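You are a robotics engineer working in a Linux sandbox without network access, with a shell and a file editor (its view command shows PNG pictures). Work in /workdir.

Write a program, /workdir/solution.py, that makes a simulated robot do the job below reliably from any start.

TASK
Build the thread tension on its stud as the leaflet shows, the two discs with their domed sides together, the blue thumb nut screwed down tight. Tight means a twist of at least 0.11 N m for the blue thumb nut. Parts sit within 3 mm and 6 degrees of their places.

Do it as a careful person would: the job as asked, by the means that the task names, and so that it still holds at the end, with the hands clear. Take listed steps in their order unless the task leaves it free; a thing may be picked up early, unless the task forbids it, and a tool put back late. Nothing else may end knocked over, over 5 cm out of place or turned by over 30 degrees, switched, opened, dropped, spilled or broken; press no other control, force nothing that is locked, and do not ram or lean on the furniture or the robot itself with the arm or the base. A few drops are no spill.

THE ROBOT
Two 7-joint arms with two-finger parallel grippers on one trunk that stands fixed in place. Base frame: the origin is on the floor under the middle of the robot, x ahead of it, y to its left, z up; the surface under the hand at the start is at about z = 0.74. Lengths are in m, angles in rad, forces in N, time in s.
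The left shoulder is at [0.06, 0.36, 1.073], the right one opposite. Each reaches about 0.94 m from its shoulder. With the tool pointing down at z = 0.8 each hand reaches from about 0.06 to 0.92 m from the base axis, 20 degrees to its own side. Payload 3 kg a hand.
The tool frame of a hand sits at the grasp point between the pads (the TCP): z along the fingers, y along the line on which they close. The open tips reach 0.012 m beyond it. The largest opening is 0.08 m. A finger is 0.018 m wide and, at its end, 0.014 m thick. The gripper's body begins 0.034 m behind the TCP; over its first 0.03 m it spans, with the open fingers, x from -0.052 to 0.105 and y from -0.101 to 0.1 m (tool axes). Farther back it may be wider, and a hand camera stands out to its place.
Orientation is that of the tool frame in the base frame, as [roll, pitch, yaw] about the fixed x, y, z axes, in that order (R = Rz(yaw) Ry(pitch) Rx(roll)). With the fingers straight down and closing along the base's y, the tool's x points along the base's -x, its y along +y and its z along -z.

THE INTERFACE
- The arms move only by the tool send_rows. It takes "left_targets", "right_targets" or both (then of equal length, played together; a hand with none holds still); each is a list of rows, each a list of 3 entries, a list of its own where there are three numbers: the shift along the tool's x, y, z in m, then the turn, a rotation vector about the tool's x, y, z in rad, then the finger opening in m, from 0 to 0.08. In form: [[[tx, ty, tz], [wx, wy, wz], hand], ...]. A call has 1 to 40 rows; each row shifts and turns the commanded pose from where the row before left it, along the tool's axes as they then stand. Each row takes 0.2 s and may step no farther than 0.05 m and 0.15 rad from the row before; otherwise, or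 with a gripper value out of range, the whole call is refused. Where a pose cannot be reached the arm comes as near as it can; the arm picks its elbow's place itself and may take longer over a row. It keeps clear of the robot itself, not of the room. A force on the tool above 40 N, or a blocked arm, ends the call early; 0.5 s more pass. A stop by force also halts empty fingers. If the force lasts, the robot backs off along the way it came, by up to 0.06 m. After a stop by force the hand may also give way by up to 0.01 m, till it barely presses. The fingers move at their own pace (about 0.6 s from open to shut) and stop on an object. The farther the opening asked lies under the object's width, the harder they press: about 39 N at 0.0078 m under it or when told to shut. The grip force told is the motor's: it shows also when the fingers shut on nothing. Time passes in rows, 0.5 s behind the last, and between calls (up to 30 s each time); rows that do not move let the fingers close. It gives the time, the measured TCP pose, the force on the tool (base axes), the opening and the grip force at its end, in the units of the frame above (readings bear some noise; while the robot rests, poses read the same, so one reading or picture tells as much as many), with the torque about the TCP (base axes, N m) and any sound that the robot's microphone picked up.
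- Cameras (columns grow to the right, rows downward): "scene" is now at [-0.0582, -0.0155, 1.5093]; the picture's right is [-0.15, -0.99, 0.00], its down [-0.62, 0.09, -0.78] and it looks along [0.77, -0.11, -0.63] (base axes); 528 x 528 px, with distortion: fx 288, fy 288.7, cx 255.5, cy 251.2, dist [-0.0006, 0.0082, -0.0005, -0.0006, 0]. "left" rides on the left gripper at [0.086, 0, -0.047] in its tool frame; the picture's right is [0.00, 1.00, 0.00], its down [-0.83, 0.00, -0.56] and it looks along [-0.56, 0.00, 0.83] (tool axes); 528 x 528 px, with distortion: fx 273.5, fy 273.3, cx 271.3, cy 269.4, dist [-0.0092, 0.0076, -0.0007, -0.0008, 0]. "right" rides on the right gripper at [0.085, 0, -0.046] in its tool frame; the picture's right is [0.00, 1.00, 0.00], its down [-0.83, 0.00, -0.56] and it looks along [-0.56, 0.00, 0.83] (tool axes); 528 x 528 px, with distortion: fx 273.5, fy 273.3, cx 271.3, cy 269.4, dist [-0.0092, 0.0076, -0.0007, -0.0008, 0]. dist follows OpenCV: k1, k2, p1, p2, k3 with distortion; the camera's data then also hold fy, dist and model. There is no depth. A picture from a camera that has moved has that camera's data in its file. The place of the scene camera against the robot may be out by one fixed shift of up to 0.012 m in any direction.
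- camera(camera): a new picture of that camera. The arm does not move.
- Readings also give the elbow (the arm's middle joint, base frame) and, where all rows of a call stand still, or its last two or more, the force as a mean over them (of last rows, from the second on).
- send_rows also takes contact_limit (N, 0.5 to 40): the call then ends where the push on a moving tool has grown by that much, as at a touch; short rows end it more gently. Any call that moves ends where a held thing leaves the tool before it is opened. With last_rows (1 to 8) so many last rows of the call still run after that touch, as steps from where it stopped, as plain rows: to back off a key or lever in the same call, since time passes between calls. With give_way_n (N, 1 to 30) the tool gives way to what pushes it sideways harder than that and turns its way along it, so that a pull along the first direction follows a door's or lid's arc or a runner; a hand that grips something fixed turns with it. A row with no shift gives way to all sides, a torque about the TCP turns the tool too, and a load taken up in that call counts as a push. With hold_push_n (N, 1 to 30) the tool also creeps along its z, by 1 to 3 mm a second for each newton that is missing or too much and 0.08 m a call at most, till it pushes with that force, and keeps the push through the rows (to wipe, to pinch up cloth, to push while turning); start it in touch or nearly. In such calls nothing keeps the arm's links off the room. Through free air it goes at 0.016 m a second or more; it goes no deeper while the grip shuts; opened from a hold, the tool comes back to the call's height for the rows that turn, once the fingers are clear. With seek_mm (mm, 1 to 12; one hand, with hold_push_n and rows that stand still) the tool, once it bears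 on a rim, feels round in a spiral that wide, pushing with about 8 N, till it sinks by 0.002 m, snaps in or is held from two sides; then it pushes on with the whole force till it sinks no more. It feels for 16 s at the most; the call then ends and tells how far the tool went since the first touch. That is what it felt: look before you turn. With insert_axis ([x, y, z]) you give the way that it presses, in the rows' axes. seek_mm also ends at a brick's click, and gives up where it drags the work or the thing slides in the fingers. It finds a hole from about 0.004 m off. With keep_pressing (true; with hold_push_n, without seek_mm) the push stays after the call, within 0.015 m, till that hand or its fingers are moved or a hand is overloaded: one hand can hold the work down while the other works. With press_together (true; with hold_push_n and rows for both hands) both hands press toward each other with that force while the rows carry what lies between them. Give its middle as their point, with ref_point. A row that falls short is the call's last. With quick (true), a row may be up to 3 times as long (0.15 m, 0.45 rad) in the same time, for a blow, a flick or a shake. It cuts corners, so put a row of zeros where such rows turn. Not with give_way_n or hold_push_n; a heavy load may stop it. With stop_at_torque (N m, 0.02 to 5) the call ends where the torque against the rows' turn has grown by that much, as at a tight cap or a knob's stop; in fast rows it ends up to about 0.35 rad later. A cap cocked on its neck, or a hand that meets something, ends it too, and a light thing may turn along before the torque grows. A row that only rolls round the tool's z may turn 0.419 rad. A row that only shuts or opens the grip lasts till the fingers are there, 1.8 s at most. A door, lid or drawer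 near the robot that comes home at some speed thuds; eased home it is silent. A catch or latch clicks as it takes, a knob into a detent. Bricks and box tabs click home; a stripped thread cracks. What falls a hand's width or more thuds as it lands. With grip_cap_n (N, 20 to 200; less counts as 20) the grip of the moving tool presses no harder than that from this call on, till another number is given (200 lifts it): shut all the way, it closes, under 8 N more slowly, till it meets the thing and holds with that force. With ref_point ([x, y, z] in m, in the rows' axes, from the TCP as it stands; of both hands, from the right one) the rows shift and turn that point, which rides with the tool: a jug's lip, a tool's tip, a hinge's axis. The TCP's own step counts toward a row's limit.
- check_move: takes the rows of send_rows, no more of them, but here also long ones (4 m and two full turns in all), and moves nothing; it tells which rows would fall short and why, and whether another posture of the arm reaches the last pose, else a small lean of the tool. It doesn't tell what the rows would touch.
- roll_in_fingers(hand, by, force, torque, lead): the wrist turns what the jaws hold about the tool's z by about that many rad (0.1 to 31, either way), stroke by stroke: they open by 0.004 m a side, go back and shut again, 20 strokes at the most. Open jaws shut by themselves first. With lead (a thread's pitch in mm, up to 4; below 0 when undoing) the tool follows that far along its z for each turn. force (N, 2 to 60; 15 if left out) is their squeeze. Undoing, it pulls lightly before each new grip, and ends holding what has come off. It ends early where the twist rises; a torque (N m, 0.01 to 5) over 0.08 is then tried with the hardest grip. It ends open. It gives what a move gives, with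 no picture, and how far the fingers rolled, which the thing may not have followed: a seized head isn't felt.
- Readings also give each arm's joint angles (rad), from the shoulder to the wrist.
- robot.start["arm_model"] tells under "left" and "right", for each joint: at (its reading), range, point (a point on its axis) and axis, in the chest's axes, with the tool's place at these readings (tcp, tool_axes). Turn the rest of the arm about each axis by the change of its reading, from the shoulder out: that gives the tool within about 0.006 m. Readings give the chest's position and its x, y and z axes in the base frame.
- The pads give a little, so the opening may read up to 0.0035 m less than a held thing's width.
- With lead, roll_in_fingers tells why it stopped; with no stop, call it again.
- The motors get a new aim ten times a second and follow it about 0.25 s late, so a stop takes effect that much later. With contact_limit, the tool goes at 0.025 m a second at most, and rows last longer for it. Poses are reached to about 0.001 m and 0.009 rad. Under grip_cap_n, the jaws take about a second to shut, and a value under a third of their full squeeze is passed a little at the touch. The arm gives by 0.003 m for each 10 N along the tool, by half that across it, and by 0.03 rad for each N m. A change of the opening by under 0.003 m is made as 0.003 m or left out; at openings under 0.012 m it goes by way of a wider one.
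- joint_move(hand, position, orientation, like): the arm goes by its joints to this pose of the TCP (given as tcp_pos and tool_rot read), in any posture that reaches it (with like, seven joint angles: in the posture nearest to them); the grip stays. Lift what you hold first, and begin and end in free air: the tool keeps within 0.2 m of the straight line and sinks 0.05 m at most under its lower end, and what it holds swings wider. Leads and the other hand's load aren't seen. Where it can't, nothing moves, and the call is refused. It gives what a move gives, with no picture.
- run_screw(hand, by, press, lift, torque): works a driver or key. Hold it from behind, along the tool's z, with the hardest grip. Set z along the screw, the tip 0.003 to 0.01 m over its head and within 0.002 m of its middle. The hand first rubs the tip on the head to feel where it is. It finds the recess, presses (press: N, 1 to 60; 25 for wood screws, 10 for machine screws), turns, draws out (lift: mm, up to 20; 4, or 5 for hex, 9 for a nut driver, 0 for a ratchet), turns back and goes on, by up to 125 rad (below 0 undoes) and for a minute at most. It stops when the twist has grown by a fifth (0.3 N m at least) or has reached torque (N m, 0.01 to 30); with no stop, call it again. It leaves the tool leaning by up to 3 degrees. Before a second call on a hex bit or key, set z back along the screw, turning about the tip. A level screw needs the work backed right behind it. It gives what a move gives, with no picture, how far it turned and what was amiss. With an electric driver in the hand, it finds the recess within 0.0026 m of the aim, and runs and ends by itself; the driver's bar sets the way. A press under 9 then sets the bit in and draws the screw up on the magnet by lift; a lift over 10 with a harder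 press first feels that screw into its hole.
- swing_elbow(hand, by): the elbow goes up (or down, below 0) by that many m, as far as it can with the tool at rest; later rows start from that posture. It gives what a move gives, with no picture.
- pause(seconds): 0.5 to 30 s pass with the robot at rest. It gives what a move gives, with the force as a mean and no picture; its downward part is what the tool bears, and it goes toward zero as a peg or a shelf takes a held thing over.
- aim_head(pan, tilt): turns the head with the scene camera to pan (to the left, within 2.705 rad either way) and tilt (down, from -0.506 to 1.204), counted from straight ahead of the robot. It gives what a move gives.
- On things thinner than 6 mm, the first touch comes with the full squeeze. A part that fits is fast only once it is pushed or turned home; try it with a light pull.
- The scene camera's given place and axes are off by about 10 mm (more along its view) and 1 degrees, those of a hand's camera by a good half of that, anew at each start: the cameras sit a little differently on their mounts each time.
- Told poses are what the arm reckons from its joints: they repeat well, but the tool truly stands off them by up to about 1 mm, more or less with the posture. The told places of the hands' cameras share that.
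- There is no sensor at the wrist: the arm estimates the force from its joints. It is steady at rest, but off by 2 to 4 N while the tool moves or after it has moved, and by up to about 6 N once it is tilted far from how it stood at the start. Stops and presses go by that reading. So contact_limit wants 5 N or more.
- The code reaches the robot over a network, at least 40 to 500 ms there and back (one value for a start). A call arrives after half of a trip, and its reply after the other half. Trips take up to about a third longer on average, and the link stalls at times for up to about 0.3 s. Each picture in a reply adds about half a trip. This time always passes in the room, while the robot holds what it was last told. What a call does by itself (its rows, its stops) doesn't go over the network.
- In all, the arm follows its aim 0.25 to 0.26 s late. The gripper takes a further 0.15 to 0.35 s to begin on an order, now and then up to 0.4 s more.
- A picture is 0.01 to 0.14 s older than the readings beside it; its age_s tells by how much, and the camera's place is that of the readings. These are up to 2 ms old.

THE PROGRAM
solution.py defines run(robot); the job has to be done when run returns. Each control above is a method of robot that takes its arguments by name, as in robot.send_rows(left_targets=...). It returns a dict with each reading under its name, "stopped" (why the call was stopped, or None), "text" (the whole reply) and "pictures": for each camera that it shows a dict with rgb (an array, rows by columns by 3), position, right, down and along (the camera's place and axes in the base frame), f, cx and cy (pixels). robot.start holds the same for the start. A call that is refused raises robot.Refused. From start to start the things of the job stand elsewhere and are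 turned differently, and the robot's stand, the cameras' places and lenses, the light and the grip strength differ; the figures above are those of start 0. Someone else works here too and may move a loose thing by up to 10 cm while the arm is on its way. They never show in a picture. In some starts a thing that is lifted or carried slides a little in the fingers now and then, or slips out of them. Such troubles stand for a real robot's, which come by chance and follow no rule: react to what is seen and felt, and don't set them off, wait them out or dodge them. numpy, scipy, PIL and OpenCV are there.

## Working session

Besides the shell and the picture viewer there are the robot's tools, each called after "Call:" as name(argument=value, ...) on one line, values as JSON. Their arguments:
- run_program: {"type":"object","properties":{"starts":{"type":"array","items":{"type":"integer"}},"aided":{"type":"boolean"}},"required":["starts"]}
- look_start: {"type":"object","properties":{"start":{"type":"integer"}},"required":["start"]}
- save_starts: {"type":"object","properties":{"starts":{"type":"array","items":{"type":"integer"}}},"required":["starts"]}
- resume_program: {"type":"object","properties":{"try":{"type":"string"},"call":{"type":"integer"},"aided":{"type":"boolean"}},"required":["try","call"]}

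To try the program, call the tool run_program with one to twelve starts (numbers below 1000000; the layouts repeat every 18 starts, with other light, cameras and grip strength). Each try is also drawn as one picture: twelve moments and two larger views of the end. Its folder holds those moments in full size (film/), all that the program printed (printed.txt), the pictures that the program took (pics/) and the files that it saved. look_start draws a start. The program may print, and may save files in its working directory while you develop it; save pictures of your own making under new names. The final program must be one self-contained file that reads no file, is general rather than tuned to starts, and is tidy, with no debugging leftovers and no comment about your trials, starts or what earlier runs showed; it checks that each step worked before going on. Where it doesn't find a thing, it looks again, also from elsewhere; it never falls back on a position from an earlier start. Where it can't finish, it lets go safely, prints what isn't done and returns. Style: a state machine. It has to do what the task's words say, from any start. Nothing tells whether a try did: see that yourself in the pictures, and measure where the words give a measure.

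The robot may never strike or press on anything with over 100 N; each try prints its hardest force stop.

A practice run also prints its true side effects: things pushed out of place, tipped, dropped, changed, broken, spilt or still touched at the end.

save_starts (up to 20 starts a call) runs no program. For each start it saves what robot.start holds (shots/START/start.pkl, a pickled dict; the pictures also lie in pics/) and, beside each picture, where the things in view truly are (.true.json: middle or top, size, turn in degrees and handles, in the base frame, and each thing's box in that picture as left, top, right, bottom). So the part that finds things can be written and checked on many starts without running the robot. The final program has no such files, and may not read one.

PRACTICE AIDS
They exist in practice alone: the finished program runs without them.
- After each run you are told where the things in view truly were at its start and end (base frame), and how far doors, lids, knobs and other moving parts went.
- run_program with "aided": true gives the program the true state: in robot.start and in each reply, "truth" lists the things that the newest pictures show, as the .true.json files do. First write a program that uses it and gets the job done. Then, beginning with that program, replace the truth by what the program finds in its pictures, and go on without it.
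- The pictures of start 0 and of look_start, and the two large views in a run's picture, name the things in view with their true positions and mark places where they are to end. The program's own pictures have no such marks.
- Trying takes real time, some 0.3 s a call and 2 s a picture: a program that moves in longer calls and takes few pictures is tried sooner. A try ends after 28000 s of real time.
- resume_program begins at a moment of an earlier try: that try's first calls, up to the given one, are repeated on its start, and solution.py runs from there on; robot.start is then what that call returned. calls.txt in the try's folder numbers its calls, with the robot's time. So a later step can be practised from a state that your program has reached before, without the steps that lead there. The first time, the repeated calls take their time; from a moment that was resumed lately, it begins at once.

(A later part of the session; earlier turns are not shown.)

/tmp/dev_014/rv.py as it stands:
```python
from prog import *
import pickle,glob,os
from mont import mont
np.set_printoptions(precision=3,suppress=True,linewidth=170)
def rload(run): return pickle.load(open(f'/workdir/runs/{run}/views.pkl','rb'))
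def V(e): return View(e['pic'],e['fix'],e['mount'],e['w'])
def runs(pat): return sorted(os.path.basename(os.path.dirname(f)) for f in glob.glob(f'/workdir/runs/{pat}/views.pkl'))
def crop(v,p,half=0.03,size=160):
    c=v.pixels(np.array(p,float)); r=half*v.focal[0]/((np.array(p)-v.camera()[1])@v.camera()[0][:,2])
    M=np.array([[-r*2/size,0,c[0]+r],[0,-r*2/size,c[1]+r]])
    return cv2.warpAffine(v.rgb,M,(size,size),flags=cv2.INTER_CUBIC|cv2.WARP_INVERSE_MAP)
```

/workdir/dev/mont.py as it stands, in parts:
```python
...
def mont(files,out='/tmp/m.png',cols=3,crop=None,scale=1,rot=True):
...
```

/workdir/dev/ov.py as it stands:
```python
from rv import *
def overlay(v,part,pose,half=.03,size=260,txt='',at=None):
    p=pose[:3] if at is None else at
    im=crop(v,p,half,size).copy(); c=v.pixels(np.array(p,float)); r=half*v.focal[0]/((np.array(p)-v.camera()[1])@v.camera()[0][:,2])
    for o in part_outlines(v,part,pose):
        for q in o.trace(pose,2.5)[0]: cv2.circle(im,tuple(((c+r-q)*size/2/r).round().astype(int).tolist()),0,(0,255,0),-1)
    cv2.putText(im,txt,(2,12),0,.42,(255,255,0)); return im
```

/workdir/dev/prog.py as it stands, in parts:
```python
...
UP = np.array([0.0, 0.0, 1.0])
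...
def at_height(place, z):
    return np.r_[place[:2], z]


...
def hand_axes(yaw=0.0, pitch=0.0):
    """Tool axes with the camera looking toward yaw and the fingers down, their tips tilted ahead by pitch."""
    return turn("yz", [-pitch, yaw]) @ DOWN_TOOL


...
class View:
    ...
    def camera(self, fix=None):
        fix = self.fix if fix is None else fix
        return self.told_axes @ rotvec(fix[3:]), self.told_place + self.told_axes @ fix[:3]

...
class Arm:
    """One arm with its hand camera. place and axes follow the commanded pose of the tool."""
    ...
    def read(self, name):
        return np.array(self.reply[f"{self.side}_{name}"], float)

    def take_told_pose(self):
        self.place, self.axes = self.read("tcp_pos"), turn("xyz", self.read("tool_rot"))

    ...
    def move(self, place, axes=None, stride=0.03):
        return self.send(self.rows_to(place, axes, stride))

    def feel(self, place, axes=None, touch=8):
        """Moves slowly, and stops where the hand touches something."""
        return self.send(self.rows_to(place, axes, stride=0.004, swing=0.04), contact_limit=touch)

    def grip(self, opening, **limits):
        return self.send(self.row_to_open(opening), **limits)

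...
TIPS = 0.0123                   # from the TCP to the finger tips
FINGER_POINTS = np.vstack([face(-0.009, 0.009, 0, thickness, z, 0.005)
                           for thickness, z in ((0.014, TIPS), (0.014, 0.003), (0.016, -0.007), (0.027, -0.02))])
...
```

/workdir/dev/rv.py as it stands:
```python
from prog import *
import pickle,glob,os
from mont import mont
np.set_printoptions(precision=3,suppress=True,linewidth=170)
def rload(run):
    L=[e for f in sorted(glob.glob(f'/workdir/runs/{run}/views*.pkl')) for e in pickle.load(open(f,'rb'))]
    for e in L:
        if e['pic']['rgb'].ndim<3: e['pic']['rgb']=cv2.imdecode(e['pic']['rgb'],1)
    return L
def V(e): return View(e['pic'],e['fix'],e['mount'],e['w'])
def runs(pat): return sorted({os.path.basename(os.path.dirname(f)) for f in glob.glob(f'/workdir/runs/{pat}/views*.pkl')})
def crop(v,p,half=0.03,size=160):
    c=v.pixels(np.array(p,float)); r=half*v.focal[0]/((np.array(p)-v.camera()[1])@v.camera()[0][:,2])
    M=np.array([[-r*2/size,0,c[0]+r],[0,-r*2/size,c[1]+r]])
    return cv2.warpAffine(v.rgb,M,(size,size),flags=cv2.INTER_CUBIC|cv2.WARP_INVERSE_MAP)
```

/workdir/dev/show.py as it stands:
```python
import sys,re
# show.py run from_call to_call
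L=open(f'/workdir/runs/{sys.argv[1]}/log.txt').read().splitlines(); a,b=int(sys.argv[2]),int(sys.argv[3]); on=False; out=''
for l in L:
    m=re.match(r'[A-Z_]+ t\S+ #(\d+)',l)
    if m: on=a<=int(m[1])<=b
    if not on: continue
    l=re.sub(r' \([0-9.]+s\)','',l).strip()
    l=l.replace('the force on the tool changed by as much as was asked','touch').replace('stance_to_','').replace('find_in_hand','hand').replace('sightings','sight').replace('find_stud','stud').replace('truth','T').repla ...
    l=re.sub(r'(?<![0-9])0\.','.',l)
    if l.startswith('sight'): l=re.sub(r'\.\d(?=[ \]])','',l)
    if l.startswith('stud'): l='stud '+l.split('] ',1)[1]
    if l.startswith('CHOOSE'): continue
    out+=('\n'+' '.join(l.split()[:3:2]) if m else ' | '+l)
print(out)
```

```bash
cd /workdir; python3 dev/show.py 019_start59 258 285 | cut -c1-380; python3 dev/show.py 019_start59 315 335 | cut -c1-420;  python3 dev/show.py 019_start57 336 350 | cut -c1-420
```

```text
SURVEY #258 | view84 #261 right [460.5 -340.4 1059.3 0 -0] w.0801 T[([.649,-.121,.749],104)] | view85 #264 left [459.8 339.8 1059.9 0 -0] w.0801 T[([.649,-.121,.749],104)] | sight [615 -137 770].40 [625 -266 770].30 [699 -504 770].25 [584 -136 770].24 | sight
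INSPECT #265 | view86 #267 right [646.4 -188.5 857.6 0 0] w.0801 T[([.649,-.121,.749],104)] | stud [646.6 -188.1 826.5] .98 | locate [638.9 -185.0 804.3 0 0 1.00] .10 | sight [620 -246 770].49 [625 -129 770].30 | sight_by_shape [647 -117 748].47 [649 -115 745].45 [634 -122 755].43
MEASURE #267 | view87 #269 right [620.7 -245.5 858.2 .13 0] w.0333 T[([.649,-.121,.749],104)] | sight [625 -261 770].44 [590 -141 770].20 | view88 #271 right [626.3 -261.7 857.4 .78 0] w.0333 T[] | measure [629.6 -255.3 760.8 0 0 1.00] .39
MEASURE #271 | view89 #273 right [615.0 -137.5 858.5 0 -0] w.0333 T[([.649,-.121,.749],104)] | sight [602 -227 770].45 [583 -123 770].25 [608 -125 770].21 | view90 #275 right [608.0 -125.1 858.2 -.92 -0] w.0333 T[([.649,-.121,.749],104)] | measure [621.9 -126.0 760.8 0 0 1.00] .42
MEASURE #275 | view91 #277 right [602.1 -227.2 858.1 0 0] w.0333 T[([.649,-.121,.749],104)] | sight [615 -253 770].30 [615 -137 770].29 [585 -136 770].23 | view92 #279 right [615.6 -253.4 857.9 .65 -0] w.0333 T[([.649,-.121,.749],104)] | measure [627.5 -246.8 748.8 0 0 -1.00] .32
MEASURE #279 | view93 #281 right [698.2 -504.9 857.6 .13 -0] w.0333 T[] | sight [680 -498 770].39 [807 -503 770].31 [711 -557 770].24 [874 -492 770].23 | view94 #283 right [681.0 -498.0 858.5 1.18 -0] w.0333 T[] | measure [691.5 -497.7 749.8 -.03 -.99 -.16] .37
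MEASURE #283 | view95 #285 right [792.1 -539.2 858.1 1.18 .42] w.0333 T[] | sight [797 -92 770].33 [666 -389 770].28 [683 -343 770].27 | view96 #287 right [793.0 -538.8 857.5 1.17 .42] w.0333 T[] | measure [836.4 -470.0 748.8 0 0 -1.00] .25

MEASURE #315 | view111 #317 right [712.8 -451.9 857.5 0 .42] w.0333 T[] | sight [782 -274 770].36 [874 -321 770].35 [691 -486 770].31 [751 -297 770].30 | view112 #319 right [721.5 -474.9 858.5 .65 .42] w.0333 T[] | measure [734.4 -463.3 793.6 .19 -.83 -.53] .38
MEASURE #319 | view113 #321 right [764.1 -274.6 857.0 0 .21] w.0333 T[] | sight [764 -284 770].43 [809 -437 770].20 | view114 #323 right [750.0 -274.2 858.3 -.65 .21] w.0333 T[] | measure [759.9 -282.9 770.8 0 0 1.00] .62
GRASP #323 | grasp [753.9 -282.1 767.9 -.13 .42] | #325 t567.5 STOP stopped in row 9 (right hand): touch |  z=[.7508,-.2814,.7748] w=.0333
MEASURE #326 | view115 #328 right [740.9 -283.1 858.0 0 .21] w.0333 T[] | sight | view116 #330 right [746.8 -269.9 858.0 -.79 .21] w.0333 T[] | measure [763.8 -283.2 764.3 .54 -.25 .80] .63
GRASP #330 | grasp [752.3 -280.5 766.3 -.13 .42] | #332 t580.9 STOP stopped in row 10 (right hand): touch |  z=[.7503,-.2801,.772] w=.0333
MEASURE #333 | view117 #335 right [744.0 -283.4 857.8 0 .21] w.0333 T[] | sight | view118 #337 right [747.5 -270.9 858.1 -.65 .21] w.0333 T[] | measure [763.0 -284.1 770.8 0 0 1.00] .58

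CHECK_HOLD #337 | view109 #338 left [521.0 191.8 799.6 -.01 0] w.0226 T[([.521,.191,.793],0)] | hand [.1 -.0 6.6 0 0 -1.00] 1.00
CARRY #338 | place [653.2 85.2 831.1 0 0] | STAGED [653.2 85.2 880.7 0 0]
ALIGN #341 | The blue thumb nut has left the fingers; looking for it.
SURVEY #342 | view110 #345 left [550.1 209.8 1079.5 0 -0] w.08 T[([.052,.229,06],0)] | view111 #348 right [549.9 -209.8 1080.0 0 -0] w.08 T[([.052,.229,06],0)] | sight | sight
INSPECT #349 | view112 #351 left [653.9 84.8 858.1 0 0] w.08 T[([.052,.229,06],0)] | stud [653.7 85.0 826.0] .93 | locate [645.9 81.7 822.7 0 0 1.00] 0 | locate [644.9 81.5 825.6 0 0 1.00] 0 | locate [644.9 87.4 828.5 0 0 1.00] 0 | locate [662.9 87.6 831.8 0 0 1.00] 0 | sight | sight_by_shape
```

```bash
cd /workdir/dev; python3 - <<'E'
from ov import *
L=rload('019_start56'); ims=[]
for i in(68,70,71,72,83): ims.append(crop(V(L[i]),[.699,.036,.749],.07,310))
L=rload('019_start59')
for i in(84,85,86,89): ims.append(crop(V(L[i]),[.649,-.121,.749],.07,310))
ims.append(crop(V(L[114]),[.76,-.283,.77],.1,310))
mont(ims,cols=5,rot=False)
E
```

```text
(no output)
```

View /tmp/m.png

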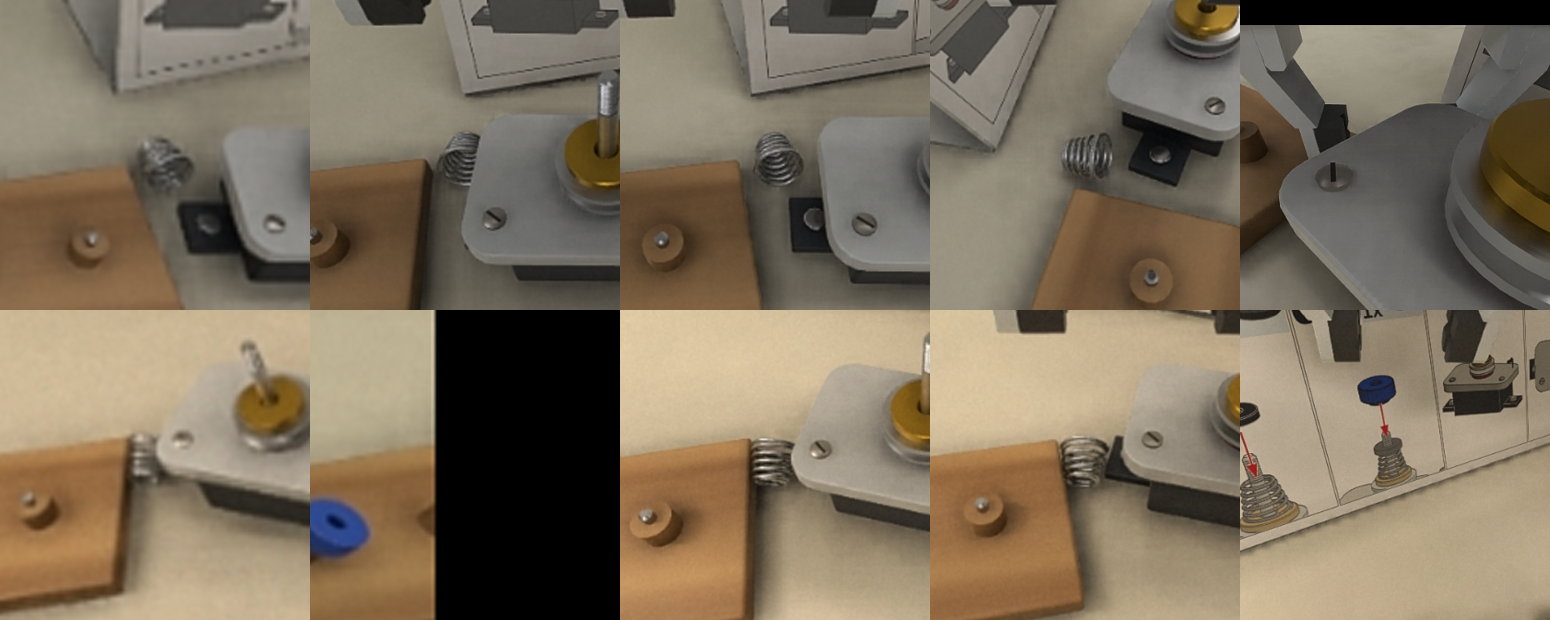

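```bash
cd /workdir; python3 dev/show.py 019_start54 186 346 | grep -v "^SURVEY\|^INSPECT" | sed 's/| sight[^|]*//; s/view\([0-9]*\) #[0-9]* [a-z]* /v\1/g' | cut -c1-330
```

```text
MEASURE #189 | v63[661.7 56.6 857.9 0 .01] w.0341 T[([.676,.051,.761],0)] | v64[664.0 52.1 858.7 .91 0] w.0341 T[([.676,.051,.761],0)] | measure [677.3 51.7 760.8 0 0 1.00] .86
GRASP #193 | grasp [677.3 51.7 763.7 -.26 0] | v65[677.3 52.6 764.9 -.26 -.01] w.0341 T[([.676,.051,.761],0)] | locate [678.6 50.1 760.5 0 0 1.00] .65 | #199 t343.0 STOP stopped in row 5 (right hand): the held thing left the tool |  z=[.6777,.0496,.7926] w=009
CHECK_HOLD #199 | The cone spring has left the fingers; looking for it.
MEASURE #209 | v69[662.9 56.3 858.2 0 -0] w.0332 T[([.676,.05,.761],0)] | v70[662.3 54.2 858.2 .92 0] w.0332 T[([.676,.05,.761],0)] | measure [677.7 51.4 760.8 0 0 1.00] .84
GRASP #213 | grasp [677.7 51.4 763.7 -.13 0] | v71[678.3 50.8 764.9 -.13 0] w.0332 T[([.676,.05,.761],0)] | locate [679.5 50.0 760.5 0 0 1.00] .66 | #219 t381.2 STOP stopped in row 5 (right hand): the held thing left the tool |  z=[.6793,.0491,.7941] w=.0
CHECK_HOLD #219 | The cone spring has left the fingers; looking for it.
MEASURE #229 | v75[671.6 38.2 857.9 0 0] w.0341 T[([.676,.049,.761],0)] | v76[665.5 48.8 857.9 -.92 -0] w.0341 T[([.676,.049,.761],0)] | measure [677.8 48.8 760.8 0 0 1.00] .81
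GRASP #233 | grasp [677.8 48.8 763.7 -.26 0] | v77[677.9 48.7 765.0 -.26 -0] w.0341 T[([.676,.049,.761],0)] | locate [678.8 48.7 760.6 0 0 1.00] .64
CHECK_HOLD #239 | v78[678.0 48.4 800.1 -.26 -0] w.0211 T[([.677,.049,.795],4)] | hand [.2 .5 4.1 .02 0 -1.00] .86
CARRY #240 | place [670.2 -175.3 813.9 0 -.02] | STAGED [673.4 -82.1 860.6 -.11 -.01]
ALIGN #243 | The cone spring has left the fingers; looking for it.
MEASURE #253 | v82[735.1 22.6 858.0 0 -0] w.0335 T[([.773,.012,.749],104)] | v83[751.8 15.0 858.1 .78 -0] w.0335 T[([.773,.012,.749],104)] | measure [770.4 11.5 750.9 -.53 -.84 -.14] .58
GRASP #257 | grasp [774.5 18.2 759.0 1.05 .42] | v84[773.7 18.0 759.5 1.05 .42] w.0335 T[([.773,.012,.749],104)] | locate [772.3 11.5 750.9 -.53 -.84 -.14] .65
CHECK_HOLD #263 | v85[767.0 2.6 799.5 1.05 .42] w.0214 T[([.764,-03,.79],104)] | hand [11.0 -.9 4.5 .97 0 -.25] .82
LAY_DOWN #264 | place [532.5 -132.5 755.6 1.44 -.79]
MEASURE #267 | v86[534.0 -133.1 858.8 0 0] w.0335 T[([.529,-.134,.749],0)] | v87[514.6 -134.2 857.5 1.05 -0] w.0335 T[([.529,-.134,.749],0)] | measure [530.3 -133.2 748.8 0 0 1.00] .77
GRASP #271 | grasp [530.3 -133.2 751.7 0 0] | v88[530.0 -132.8 752.9 0 -0] w.0332 T[([.529,-.134,.749],0)] | locate [531.2 -133.6 749.0 0 0 1.00] .75 | #277 t495.3 STOP stopped in row 5 (right hand): the held thing left the tool |  z=[.5313,-.1341,.7846] w=.0
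CHECK_HOLD #277 | The cone spring has left the fingers; looking for it.
MEASURE #287 | v92[527.7 -139.8 858.0 0 0] w.0335 T[([.529,-.135,.749],0)] | v93[513.9 -135.9 858.4 -1.05 -.01] w.0335 T[([.529,-.135,.749],0)] | measure [530.0 -134.4 748.8 0 0 1.00] .77
GRASP #291 | grasp [530.0 -134.4 751.7 0 0] | #293 t532.9 STOP stopped in row 13 (right hand): touch |  z=[.5295,-.1341,.7528] w=.0335 | v94[529.5 -133.7 752.9 0 -0] w.0335 T[([.498,-.044,.749],0)] | locate [529.6 -137.5 748.8 0 0 1.00] .10
MEASURE #298 | v95[530.5 -134.6 857.8 0 0] w.0341 T[([.498,-.044,.749],0)] | v96[529.4 -134.1 857.9 1.05 0] w.0341 T[([.498,-.044,.749],0)] | measure [529.5 -148.1 770.8 0 0 1.00] 0
MEASURE #302 | v97[489.8 -64.1 858.7 0 -0] w.0341 T[([.498,-.044,.749],0)] | v98[482.4 -46.2 857.7 -.79 -0] w.0341 T[([.498,-.044,.749],0)] | measure [498.1 -44.0 749.1 -.12 .02 .99] .80
GRASP #306 | grasp [498.8 -44.1 751.7 0 0] | #308 t560.8 STOP stopped in row 13 (right hand): touch |  z=[.4998,-.0438,.7528] w=.0341 | v99[499.7 -43.5 753.0 0 0] w.0341 T[([.498,-.044,.749],0)] | locate [500.9 -44.3 748.6 -.12 .02 .99] .62 | #312 t565.1 STOP stopped in row 5 (right hand): the held thing left the tool |  z=[.500
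CHECK_HOLD #312 | The cone spring has left the fingers; looking for it.
MEASURE #322 | v103[490.9 -67.8 858.2 0 0] w.0341 T[([.498,-.045,.749],0)] | v104[482.0 -47.3 857.5 -.78 0] w.0341 T[([.498,-.045,.749],0)] | measure [497.7 -44.6 749.1 -.11 .02 .99] .76
GRASP #326 | grasp [498.5 -44.7 751.7 0 0] | #328 t596.1 STOP stopped in row 13 (right hand): touch |  z=[.4988,-.0444,.7527] w=.0341 | v105[499.0 -44.2 752.9 0 -0] w.0341 T[([.498,-.045,.749],0)] | locate [500.9 -44.5 748.5 -.11 .02 .99] .73
CHECK_HOLD #332 | v106[500.6 -45.2 800.9 0 -0] w.0214 T[([.497,-.045,.797],0)] | hand [3.7 -.0 2.7 0 0 -1.00] .82
CARRY #333 | place [673.6 -174.8 812.4 0 -0]
ALIGN #334 | v107[673.7 -175.1 859.7 0 -0] w.0214 T[([.67,-.175,.856],0)] | hand [3.5 -.1 2.9 -.01 0 -1.00] .95 | stud [669.9 -174.8 826.7] .95
ALIGN #336 | v108[673.6 -175.2 843.6 0 -0] w.0214 T[([.67,-.175,.839],0)] | hand [3.5 -.0 2.9 -.01 0 -1.00] .81 | stud [669.6 -175.2 826.9] .95
ALIGN #338 | v109[673.1 -174.5 843.4 0 -0] w.0214 T[([.669,-.175,.84],1)] | hand [3.4 .0 2.9 -.02 0 -1.00] .85 | stud [670.0 -174.8 826.6] .96
ALIGN #340 | v110[673.0 -174.5 843.3 0 -0] w.0214 T[([.669,-.175,.839],1)] | hand [3.4 .0 2.9 -.02 0 -1.00] .80 | stud [669.9 -174.8 826.5] .95
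ALIGN #342 | v111[673.6 -175.9 843.4 0 -0] w.0214 T[([.67,-.176,.839],1)] | hand [3.4 .0 2.9 -.02 .01 -1.00] .86 | stud [669.9 -175.0 826.7] .95
THREAD #343
```

```bash
cd /workdir; python3 dev/show.py 019_start55 208 292 | grep -v "^SURVEY\|^INSPECT" | sed 's/| sight[^|]*//; s/| stud[^|]*//; s/view\([0-9]*\) #[0-9]* [a-z]* /v\1/g' | cut -c1-300
```

```text
MEASURE #211 | v70[774.9 168.8 858.1 -.13 0] w.0332 T[([.789,.183,.749],104)] | v71[770.7 184.4 858.1 -1.05 -.01] w.0332 T[([.789,.183,.749],104)] | measure [789.0 182.7 745.9 -.31 .07 .95] .67
GRASP #215 | grasp [790.0 186.1 751.7 -1.31 0] | v72[789.2 185.5 752.1 -1.31 0] w.0332 T[([.789,.183,.749],104)] | locate [794.9 176.9 746.0 -.31 .07 .95] .38
CHECK_HOLD #221 | v73[790.4 186.7 799.7 -1.31 0] w.0242 T[([.79,.184,.797],104)] | hand [-5.9 .3 4.0 -.17 0 -.99] .47
CARRY #222 | place [789.2 107.7 812.7 0 .17]
ALIGN #223 | v74[789.8 107.3 859.8 0 .17] w.0242 T[([.793,.105,.858],112)] | hand [-6.1 .6 4.0 -.17 0 -.99] .56 
ALIGN #225 | v75[789.1 107.0 842.0 0 .17] w.0242 T[([.792,.105,.84],112)] | hand [-6.4 .1 2.2 .09 0 -1.00] .54 
ALIGN #227 | v76[788.9 107.5 841.5 0 -.09] w.0242 T[([.791,.106,.839],100)] | hand [-6.4 .1 2.3 .09 0 -1.00] .53 
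ALIGN #229 | v77[789.0 108.2 843.1 0 -.09] w.0242 T[([.791,.106,.84],100)] | hand [-6.4 .1 2.3 .09 0 -1.00] .60 
ALIGN #231 | v78[790.3 107.1 842.1 0 -.09] w.0242 T[([.792,.105,.839],100)] | hand [-6.3 .1 2.3 .09 0 -1.00] .57 
THREAD #232 | #233 t411.4 STOP stopped in row 3 (left hand): touch |  z=[.7906,.1072,.8389] w=.0239
ALIGN #234 | v79[789.9 106.9 842.1 0 -.09] w.0239 T[([.792,.105,.839],101)] | hand [-6.3 .2 2.1 .09 0 -1.00] .54 
ALIGN #236 | v80[789.8 108.2 842.3 0 -.09] w.0239 T[([.792,.106,.84],101)] | hand [-6.3 .2 2.2 .09 0 -1.00] .53 
ALIGN #238 | v81[788.9 107.0 842.5 0 -.09] w.0239 T[([.791,.105,.84],101)] | hand [-6.2 .3 2.2 .09 0 -1.00] .50 
ALIGN #240 | v82[788.7 106.9 841.2 0 -.09] w.0239 T[([.791,.105,.838],101)] | hand [-6.2 .3 2.2 .09 0 -1.00] .53 
ALIGN #242 | v83[789.4 108.3 842.2 0 -.09] w.0239 T[([.791,.107,.839],101)] | hand [-6.2 .3 2.2 .09 0 -1.00] .51 
THREAD #243 | #244 t420.3 STOP stopped in row 3 (left hand): touch |  z=[.7895,.1084,.8387] w=.0239
ALIGN #245 | v84[789.5 108.4 842.4 0 -.09] w.0239 T[([.791,.107,.84],102)] | hand [-7.4 .2 3.5 .46 0 -.89] .54
LAY_DOWN #246 | place [652.5 92.5 755.8 -.13 -.47]
MEASURE #249 | v85[652.0 92.4 857.9 0 -0] w.0341 T[([.652,.089,.749],104)] | v86[638.7 89.1 858.6 1.05 0] w.0341 T[([.652,.089,.749],104)] | measure [655.0 86.7 747.2 .11 -.28 .95] .64
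GRASP #253 | grasp [654.2 88.6 751.7 -1.05 0] | v87[654.4 88.5 752.0 -1.04 0] w.0341 T[([.652,.089,.749],104)] | locate [653.4 86.5 746.3 .11 -.28 .95] .60
CHECK_HOLD #259 | v88[652.4 88.7 799.7 -1.05 0] w.0174 T[([.652,.089,.798],91)] | hand [-4.5 -.0 3.6 -.53 0 -.85] .34
CARRY #260 | place [790.0 108.0 810.4 0 .56]
ALIGN #261 | v89[790.1 107.1 857.3 0 .57] w.0174 T[([.791,.107,.856],91)] | hand [-.8 -.0 10.0 -.59 0 -.81] .44 
ALIGN #263 | v90[789.0 108.0 847.3 0 .63] w.0174 T[([.79,.108,.846],91)] | hand [-1.8 .1 12.3 -.30 0 -.95] .39
LAY_DOWN #264 | place [652.5 92.5 760.4 0 .31]
MEASURE #267 | v91[652.5 92.5 857.3 0 0] w.0335 T[([.649,.093,.749],104)] | v92[637.1 93.4 858.7 -1.04 -0] w.0335 T[([.649,.093,.749],104)] | measure [650.5 91.1 744.7 .28 -.88 -.38] .74
GRASP #271 | grasp [649.2 94.9 754.5 -1.31 -.79] | v93[649.5 95.2 754.6 -1.31 -.79] w.0335 T[([.649,.093,.749],104)] | locate [649.4 90.7 744.5 .28 -.88 -.38] .58
CHECK_HOLD #277 | v94[659.5 51.3 799.6 -1.31 -.79] w.0214 T[([.66,.049,.794],104)] | hand [-10.4 -.3 3.9 -.92 0 -.39] .73
LAY_DOWN #278 | place [652.5 92.5 755.4 0 .42]
MEASURE #281 | v95[653.0 91.3 858.4 0 -0] w.0335 T[([.651,.095,.749],0)] | v96[638.4 96.2 858.0 -1.05 0] w.0335 T[([.651,.095,.749],0)] | measure [650.7 95.4 747.4 .01 .05 1.00] .80
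GRASP #285 | grasp [650.7 95.1 751.7 0 0] | v97[650.9 94.6 751.9 0 0] w.0335 T[([.651,.095,.749],0)] | locate [654.3 95.4 747.2 .01 .05 1.00] .67
CHECK_HOLD #291 | v98[654.5 95.4 799.9 0 0] w.0211 T[([.652,.095,.797],0)] | hand [-.0 -.1 4.4 -.02 0 -1.00] .94
CARRY #292 | place [795.6 108.1 814.2 0 .02]
```

```bash
cd /workdir; ls runs/019_start54; sed -n '196,200p;236,240p' runs/019_start54/calls.txt | cut -c1-260; grep -h "held thing left" runs/01[89]_*/log.txt | cut -c1-150; grep -c "held thing left" runs/01[89]_*/log.txt
```

```text
calls.txt
film
film.png
log.txt
pics
printed.txt
solution.py
views0.pkl
views1.pkl
196 339.2 s camera
197 340.3 s send_rows
198 341.6 s send_rows
199 343.0 s send_rows
200 344.4 s send_rows
236 419.2 s camera
237 420.3 s send_rows
238 421.8 s send_rows
239 423.5 s send_rows
240 423.7 s camera
    #65 t105.1 STOP stopped in row 5 (right hand): the held thing left the tool |  z=[0.6893, -0.0215, 0.8202] w=0.0
    #121 t219.7 STOP stopped in row 5 (right hand): the held thing left the tool |  z=[0.7001, -0.0786, 0.7911] w=0.0219
    #101 t142.4 STOP stopped in row 4 (right hand): the held thing left the tool |  z=[0.6915, -0.1425, 0.8145] w=0.0092
    #122 t184.1 STOP stopped in row 5 (right hand): the held thing left the tool |  z=[0.6651, -0.177, 0.7998] w=0.018
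    #199 t343.0 STOP stopped in row 5 (right hand): the held thing left the tool |  z=[0.6777, 0.0496, 0.7926] w=0.0009
    #219 t381.2 STOP stopped in row 5 (right hand): the held thing left the tool |  z=[0.6793, 0.0491, 0.7941] w=0.0
    #277 t495.3 STOP stopped in row 5 (right hand): the held thing left the tool |  z=[0.5313, -0.1341, 0.7846] w=0.0
    #312 t565.1 STOP stopped in row 5 (right hand): the held thing left the tool |  z=[0.5006, -0.0442, 0.7816] w=0.0009
    #103 t206.1 STOP stopped in row 14 (left hand): the held thing left the tool |  z=[0.614, 0.0341, 0.8518] w=0.0166
    #436 t657.1 STOP stopped in row 8 (left hand): the held thing left the tool |  z=[0.5798, 0.0481, 0.8194] w=0.0078
    #528 t844.7 STOP stopped in row 9 (right hand): the held thing left the tool |  z=[0.6807, -0.0458, 0.8451] w=0.0
runs/018_start10/log.txt:0
runs/018_start11/log.txt:0
runs/018_start12/log.txt:2
runs/018_start9/log.txt:2
runs/019_start54/log.txt:4
runs/019_start55/log.txt:0
runs/019_start56/log.txt:0
runs/019_start57/log.txt:1
runs/019_start58/log.txt:0
runs/019_start59/log.txt:0
runs/019_start60/log.txt:2
runs/019_start61/log.txt:0
```

```bash
cd /workdir/dev; cat > e12.py <<'E'

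def run(robot):
    side='right' if robot.start['right_tcp_pos'][2]<robot.start['left_tcp_pos'][2] else 'left'
    arm=Arm.__new__(Arm); arm.robot,arm.side,arm.reply=robot,side,robot.start; arm.take_told_pose(); arm.opening=0.0336
    def truth():
        t=[t for t in robot.camera(camera=side)['truth'] if t['name'][:4]=='cone'][0]; return np.array(t['centre']),t['tilt']
    arm.move(arm.place+UP*.03)
    for dx,dz,yaw in [(dx,dz,yaw) for yaw in (-.26,.5,-1.0) for dx in (0,.003) for dz in (-.0006,.001)]:
        c,tilt=truth()
        if tilt>5: print('fell',c,tilt); break
        floor=.752 if c[2]>.755 else .74; A=hand_axes(yaw); p=at_height(c-A[:,0]*dx,floor+TIPS+dz)
        arm.move(p+UP*.03,A); arm.feel(p,touch=6); f0=arm.read('force'); z0=arm.read('tcp_pos')[2]
        arm.grip(0,grip_cap_n=30); w=arm.width; f=arm.read('force'); g=arm.read('gripper_force'); z1=arm.read('tcp_pos')[2]
        arm.move(arm.place+UP*.04,stride=.008); c2,t2=truth()
        print(f"yaw{yaw} dx{dx} dz{dz} z{(z0-floor)*1e3:.1f}>{(z1-floor)*1e3:.1f} fz{f0[2]}>{f[2]} g{g} w{w}>{arm.width} rise{(c2[2]-c[2])*1e3:.0f} tilt{t2}")
        if arm.width>.01: arm.feel(p+UP*.001,touch=6)
        arm.grip(.0336); arm.move(p+UP*.03)
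E
cat prog.py e12.py > ../solution.py
```

```text
(no output)
```

Call:
resume_program(try="019_start54", call=197, aided=true)

```text
start 54: the program ran to its end; ended at 461 s after 98 calls; force stops 2, the hardest at 40 N; side effects: none; picture: runs/020_start54/film.png
truly, at the start (base frame, m): red felt washer middle [0.577, -0.3, 0.764], turned -79.0 degrees; tension disc middle [0.658, 0.07, 0.764], turned -107.0 degrees; tension disc middle [0.59, -0.365, 0.764], turned -79.0 degrees; brass release washer middle [0.618, -0.056, 0.764], turned -107.0 degrees; cone spring middle [0.677, 0.133, 0.771], turned -107.0 degrees; black stop washer middle [0.565, -0.235, 0.764], turned -79.0 degrees; blue thumb nut middle [0.638, 0.007, 0.768], turned -107.0 degrees; long peg board middle [0.648, 0.038, 0.753], turned -107.0 degrees; short peg board middle [0.577, -0.3, 0.753], turned -79.0 degrees; leaflet middle [0.883, -0.258, 0.873], turned -112.0 degrees
truly, at the end (base frame, m): red felt washer middle [0.669, -0.175, 0.78], turned -78.0 degrees; tension disc middle [0.669, -0.175, 0.784], turned -44.0 degrees; brass release washer middle [0.67, -0.175, 0.793], turned -107.0 degrees; cone spring middle [0.674, 0.052, 0.761], turned -132.0 degrees; black stop washer middle [0.565, -0.235, 0.764], turned -79.0 degrees; blue thumb nut middle [0.639, 0.005, 0.768], turned -108.0 degrees; long peg board middle [0.649, 0.035, 0.753], turned -107.0 degrees; short peg board middle [0.577, -0.298, 0.753], turned -79.0 degrees; leaflet middle [0.883, -0.258, 0.873], turned -112.0 degrees
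yaw-0.26 dx0 dz-0.0006 z12.9>13.6 fz1.0>2.0 g27.1 w0.0211>0.0211 rise39 tilt3
yaw-0.26 dx0 dz0.001 z13.4>14.9 fz0.1>3.9 g25.2 w0.0201>0.0 rise0 tilt0
yaw-0.26 dx0.003 dz-0.0006 z12.7>13.4 fz3.0>3.9 g27.3 w0.0211>0.0 rise0 tilt0
yaw-0.26 dx0.003 dz0.001 z13.1>13.8 fz1.1>1.1 g26.5 w0.0208>0.0 rise0 tilt0
yaw0.5 dx0 dz-0.0006 z27.6>30.2 fz0.9>0.5 g29.4 w0.0>0.0 rise0 tilt0
yaw0.5 dx0 dz0.001 z27.6>30.2 fz0.4>0.8 g4.4 w0.0>0.0 rise0 tilt0
yaw0.5 dx0.003 dz-0.0006 z27.9>30.3 fz-0.6>5.9 g29.8 w0.0>0.0 rise0 tilt0
yaw0.5 dx0.003 dz0.001 z27.8>30.1 fz-0.7>5.0 g3.4 w0.0>0.0 rise0 tilt0
yaw-1.0 dx0 dz-0.0006 z12.7>13.0 fz3.0>5.2 g28.3 w0.0214>0.0 rise0 tilt0
yaw-1.0 dx0 dz0.001 z13.0>14.4 fz1.3>2.8 g28.3 w0.0205>0.0 rise0 tilt0
yaw-1.0 dx0.003 dz-0.0006 z12.7>12.7 fz1.7>2.7 g28.7 w0.0211>0.0 rise0 tilt0
yaw-1.0 dx0.003 dz0.001 z13.7>14.7 fz0.2>2.7 g27.2 w0.0205>0.0 rise0 tilt0
```

```bash
cd /workdir/dev; grep -h -A1 "^CHECK_HOLD.*built4" ../runs/01[89]_*/log.txt | grep view | awk '{print $6,$9}' | sort | tr '\n' ';'; python3 - <<'E'
s=open('e12.py').read()
s=s.replace("for dx,dz,yaw in [(dx,dz,yaw) for yaw in (-.26,.5,-1.0) for dx in (0,.003) for dz in (-.0006,.001)]:","for dx,dz,op,cap,yaw in [(0,dz,op,cap,yaw) for yaw in (-.26,-.6,-1.0) for dz,op,cap in ((-.003,0,30),(-.003,0,20),(-.0006,0,20),(-.0006,.0215,20),(-.003,.0215,20),(-.003,0,200))]:")
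s=s.replace("arm.feel(p,touch=6); f0","arm.feel(p,touch=6); arm.move(p,stride=.002); f0").replace("arm.grip(0,grip_cap_n=30)","arm.grip(op,grip_cap_n=cap)").replace("dx{dx}","op{op} cap{cap}").replace("arm.feel(p+UP*.001,touch=6)","arm.feel(at_height(p,floor+TIPS+.0005),touch=6)")
open('e12.py','w').write(s)
E
cat prog.py e12.py > ../solution.py
```

```text
799.2 w0.0217;799.4 w0.0215;799.4 w0.0216;799.5 w0.0213;799.5 w0.0214;799.5 w0.0219;799.6 w0.0214;799.6 w0.0216;799.7 w0.0174;799.7 w0.0217;799.7 w0.0217;799.7 w0.0242;799.8 w0.0216;799.9 w0.0211;799.9 w0.0213;799.9 w0.0215;799.9 w0.0217;799.9 w0.0217;800.0 w0.0215;800.1 w0.021;800.1 w0.0211;800.1 w0.0217;800.4 w0.0214;800.5 w0.0213;800.5 w0.0217;800.5 w0.0219;800.9 w0.0214;
```

Call:
resume_program(try="019_start54", call=197, aided=true)

```text
start 54: the program ran to its end; ended at 560 s after 173 calls; force stops 0; side effects: none; picture: runs/021_start54/film.png
truly, at the start (base frame, m): red felt washer middle [0.577, -0.3, 0.764], turned -79.0 degrees; tension disc middle [0.658, 0.07, 0.764], turned -107.0 degrees; tension disc middle [0.59, -0.365, 0.764], turned -79.0 degrees; brass release washer middle [0.618, -0.056, 0.764], turned -107.0 degrees; cone spring middle [0.677, 0.133, 0.771], turned -107.0 degrees; black stop washer middle [0.565, -0.235, 0.764], turned -79.0 degrees; blue thumb nut middle [0.638, 0.007, 0.768], turned -107.0 degrees; long peg board middle [0.648, 0.038, 0.753], turned -107.0 degrees; short peg board middle [0.577, -0.3, 0.753], turned -79.0 degrees; leaflet middle [0.883, -0.258, 0.873], turned -112.0 degrees
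truly, at the end (base frame, m): cone spring middle [0.668, 0.054, 0.761], turned -101.0 degrees; blue thumb nut middle [0.645, 0.014, 0.768], turned -107.0 degrees; long peg board middle [0.654, 0.045, 0.753], turned -107.0 degrees; short peg board middle [0.577, -0.298, 0.753], turned -79.0 degrees; leaflet middle [0.883, -0.258, 0.873], turned -112.0 degrees
yaw-0.26 op0 cap30 dz-0.003 z12.8>12.8 fz4.6>6.9 g28.6 w0.0214>0.0 rise0 tilt0
yaw-0.26 op0 cap20 dz-0.003 z12.8>12.7 fz5.9>7.1 g17.3 w0.0214>0.0 rise0 tilt0
yaw-0.26 op0 cap20 dz-0.0006 z12.7>12.9 fz3.8>4.3 g18.6 w0.0214>0.0009 rise0 tilt0
yaw-0.26 op0.0215 cap20 dz-0.0006 z12.8>12.9 fz1.9>2.8 g35.6 w0.0211>0.0201 rise0 tilt0
yaw-0.26 op0.0215 cap20 dz-0.003 z12.8>12.8 fz6.5>8.8 g3.5 w0.022>0.0211 rise34 tilt5
yaw-0.26 op0 cap200 dz-0.003 z12.7>12.8 fz4.1>5.0 g37.7 w0.0211>0.0 rise0 tilt0
yaw-0.6 op0 cap30 dz-0.003 z12.9>12.9 fz5.8>6.6 g28.8 w0.0217>0.0211 rise35 tilt5
yaw-0.6 op0 cap20 dz-0.003 z12.8>12.9 fz5.4>6.3 g18.4 w0.0214>0.0003 rise0 tilt0
yaw-0.6 op0 cap20 dz-0.0006 z12.7>12.6 fz2.2>3.6 g18.5 w0.0214>0.0214 rise39 tilt2
yaw-0.6 op0.0215 cap20 dz-0.0006 z12.6>12.7 fz3.3>4.3 g5.2 w0.022>0.0236 rise0 tilt0
yaw-0.6 op0.0215 cap20 dz-0.003 z12.9>14.0 fz5.2>1.3 g34.4 w0.0208>0.0214 rise0 tilt0
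yaw-0.6 op0 cap200 dz-0.003 z12.6>13.0 fz5.1>5.6 g38.2 w0.0211>0.0211 rise36 tilt1
yaw-1.0 op0 cap30 dz-0.003 z12.7>12.9 fz5.7>6.3 g27.8 w0.0214>0.0 rise0 tilt0
yaw-1.0 op0 cap20 dz-0.003 z12.7>12.7 fz5.5>7.6 g18.1 w0.0214>0.0 rise0 tilt0
yaw-1.0 op0 cap20 dz-0.0006 z12.8>12.9 fz3.8>3.7 g17.9 w0.0214>0.0 rise0 tilt0
yaw-1.0 op0.0215 cap20 dz-0.0006 z12.9>12.9 fz3.9>4.2 g13.5 w0.0217>0.0211 rise0 tilt1
yaw-1.0 op0.0215 cap20 dz-0.003 z12.7>12.7 fz4.7>4.9 g0.0 w0.0232>0.0232 rise0 tilt0
yaw-1.0 op0 cap200 dz-0.003 z12.7>12.7 fz7.3>7.2 g38.4 w0.0211>0.0211 rise37 tilt1
```

```bash
cd /workdir/dev; cat > e12.py <<'E'

def run(robot):
    side='right' if robot.start['right_tcp_pos'][2]<robot.start['left_tcp_pos'][2] else 'left'
    arm=Arm.__new__(Arm); arm.robot,arm.side,arm.reply=robot,side,robot.start; arm.take_told_pose(); arm.opening=0.0336
    def truth():
        t=[t for t in robot.camera(camera=side)['truth'] if t['name'][:4]=='cone'][0]; return np.array(t['centre']),t['tilt']
    arm.move(arm.place+UP*.03)
    for dx,pitch,up in ((0,0,0),(.0055,0,0),(-.0055,0,0),(.007,.2,0),(-.007,-.2,0),(-.007,-.6,0),(0,0,.006),(0,0,.011)):
      out=[]
      for yaw in (0,.7,-.7):
        c,tilt=truth()
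        if tilt>5: print('fell',c,tilt); return
        floor=.74; A=hand_axes(yaw,pitch); p=at_height(c-A@[dx,0,TIPS-.001],floor-(FINGER_POINTS@A[2]).min()-.0008+up)
        arm.move(p+UP*.03,A); arm.feel(p,touch=6); f0=arm.read('force'); z0=arm.read('tcp_pos')[2]
        arm.grip(0,grip_cap_n=30); w=arm.width; f=arm.read('force'); z1=arm.read('tcp_pos')[2]
        arm.move(arm.place+UP*.04,stride=.008); c2,t2=truth()
        out.append(f"z{(z0-p[2])*1e3:.1f}>{(z1-p[2])*1e3:.1f} w{w*1e3:.1f}>{arm.width*1e3:.1f} rise{(c2[2]-c[2])*1e3:.0f} t{t2}")
        if arm.width>.01: arm.feel(p+UP*.001,touch=6)
        arm.grip(.0336); arm.move(p+UP*.03)
      print(dx,pitch,up,' | '.join(out))
E
cat prog.py e12.py > ../solution.py; sed -n '272,277p' ../runs/019_start54/calls.txt
```

```text
272 487.6 s send_rows
273 491.0 s send_rows
274 491.2 s camera
275 492.2 s send_rows
276 493.8 s send_rows
277 495.3 s send_rows
```

Call:
resume_program(try="019_start54", call=275, aided=true)

```text
start 54: the program ran to its end; ended at 758 s after 196 calls; force stops 1, the hardest at 40 N; side effects: none; picture: runs/022_start54/film.png
truly, at the start (base frame, m): red felt washer middle [0.577, -0.3, 0.764], turned -79.0 degrees; tension disc middle [0.658, 0.07, 0.764], turned -107.0 degrees; tension disc middle [0.59, -0.365, 0.764], turned -79.0 degrees; brass release washer middle [0.618, -0.056, 0.764], turned -107.0 degrees; cone spring middle [0.677, 0.133, 0.771], turned -107.0 degrees; black stop washer middle [0.565, -0.235, 0.764], turned -79.0 degrees; blue thumb nut middle [0.638, 0.007, 0.768], turned -107.0 degrees; long peg board middle [0.648, 0.038, 0.753], turned -107.0 degrees; short peg board middle [0.577, -0.3, 0.753], turned -79.0 degrees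; leaflet middle [0.883, -0.258, 0.873], turned -112.0 degrees
truly, at the end (base frame, m): red felt washer middle [0.669, -0.175, 0.78], turned -78.0 degrees; tension disc middle [0.669, -0.175, 0.784], turned -44.0 degrees; tension disc middle [0.669, -0.175, 0.789], turned -165.0 degrees; brass release washer middle [0.67, -0.175, 0.793], turned -107.0 degrees; cone spring middle [0.522, -0.143, 0.749], turned 155.0 degrees; black stop washer middle [0.565, -0.235, 0.764], turned -79.0 degrees; blue thumb nut middle [0.639, 0.006, 0.768], turned -107.0 degrees; short peg board middle [0.577, -0.298, 0.753], turned -79.0 degrees; long peg board middle [0.649, 0.037, 0.753], turned -107.0 degrees; leaflet middle [0.883, -0.258, 0.873], turned -112.0 degrees
0 0 0 z1.1>2.7 w20.5>0.6 rise0 t0 | z1.0>2.9 w20.5>0.0 rise0 t0 | z1.2>2.6 w20.5>0.0 rise0 t0
0.0055 0 0 z1.1>3.2 w20.5>0.0 rise0 t0 | z1.1>2.1 w20.8>0.0 rise0 t0 | z1.3>2.7 w20.5>20.1 rise37 t1
-0.0055 0 0 z1.2>2.8 w20.5>0.0 rise0 t0 | z1.3>3.2 w20.1>0.0 rise0 t0 | z1.3>2.9 w20.5>0.0 rise0 t0
0.007 0.2 0 z1.1>2.3 w20.5>0.0 rise0 t0 | z1.2>2.5 w20.1>20.1 rise38 t2 | z1.2>2.8 w20.1>20.1 rise38 t2
-0.007 -0.2 0 z0.8>1.8 w20.5>0.0 rise0 t0 | z1.1>2.4 w20.5>0.0 rise0 t0 | z1.2>1.9 w20.5>0.0 rise0 t0
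-0.007 -0.6 0 z1.0>1.8 w20.1>0.0 rise0 t0 | z1.2>2.8 w19.8>0.0 rise0 t0 | z1.1>2.0 w20.1>0.0 rise0 t0
0 0 0.006 z-0.6>1.0 w18.3>0.0 rise0 t0 | z0.2>2.2 w18.3>3.1 rise0 t0 | z-0.2>0.9 w18.9>3.7 rise0 t0
0 0 0.011 z0.5>1.6 w15.8>0.0 rise0 t0 | z0.1>2.2 w15.5>0.0 rise0 t0 | z-0.2>1.9 w15.5>0.0 rise0 t0
```

```bash
cd /workdir/dev; sed -i 's/for dx,pitch,up in .*/for dx,pitch,up in ((0,0,0),(0,0,0.002),(0,0,.006),(0,0,0)):/' e12.py; cat prog.py e12.py > ../solution.py; sed -n '286,291p' ../runs/019_start55/calls.txt
```

```text
286 499.6 s send_rows
287 502.9 s send_rows
288 503.1 s camera
289 504.1 s send_rows
290 505.4 s send_rows
291 507.4 s send_rows
```

Call:
resume_program(try="019_start55", call=288, aided=true)

```text
start 55: the program ran to its end; ended at 655 s after 108 calls; force stops 0; side effects: none; picture: runs/023_start55/film.png
truly, at the start (base frame, m): red felt washer middle [0.71, -0.095, 0.764], turned -55.0 degrees; tension disc middle [0.743, 0.371, 0.764], turned -91.0 degrees; tension disc middle [0.748, -0.149, 0.764], turned -55.0 degrees; brass release washer middle [0.741, 0.239, 0.764], turned -91.0 degrees; cone spring middle [0.743, 0.437, 0.771], turned -91.0 degrees; black stop washer middle [0.673, -0.041, 0.764], turned -55.0 degrees; blue thumb nut middle [0.742, 0.305, 0.768], turned -91.0 degrees; short peg board middle [0.71, -0.095, 0.753], turned -55.0 degrees; long peg board middle [0.742, 0.338, 0.753], turned -91.0 degrees
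truly, at the end (base frame, m): red felt washer middle [0.796, 0.108, 0.78], turned -55.0 degrees; tension disc middle [0.796, 0.108, 0.784], turned -132.0 degrees; tension disc middle [0.795, 0.108, 0.789], turned -41.0 degrees; brass release washer middle [0.796, 0.108, 0.793], turned -106.0 degrees; cone spring middle [0.654, 0.098, 0.749], turned 5.0 degrees; black stop washer middle [0.673, -0.041, 0.764], turned -55.0 degrees; blue thumb nut middle [0.742, 0.304, 0.768], turned -92.0 degrees; short peg board middle [0.71, -0.096, 0.753], turned -55.0 degrees; long peg board middle [0.743, 0.337, 0.753], turned -91.0 degrees; leaflet middle [1.077, 0.188, 0.873], turned -64.0 degrees
0 0 0 z0.4>0.6 w21.1>21.1 rise40 t0 | z19.3>19.5 w0.0>0.0 rise0 t0 | z0.6>0.8 w21.4>21.4 rise39 t2
0 0 0.002 z-0.1>0.3 w20.5>20.5 rise40 t0 | z0.6>0.6 w20.8>20.8 rise40 t0 | z0.6>0.5 w20.1>20.1 rise40 t0
0 0 0.006 z0.2>0.4 w18.6>18.6 rise40 t0 | z0.5>0.5 w18.6>18.6 rise40 t0 | z-0.2>-0.2 w18.6>18.6 rise40 t0
0 0 0 z0.8>0.7 w21.7>21.7 rise40 t0 | z1.0>0.7 w21.7>21.7 rise40 t0 | z0.5>0.7 w21.4>21.4 rise40 t1
```

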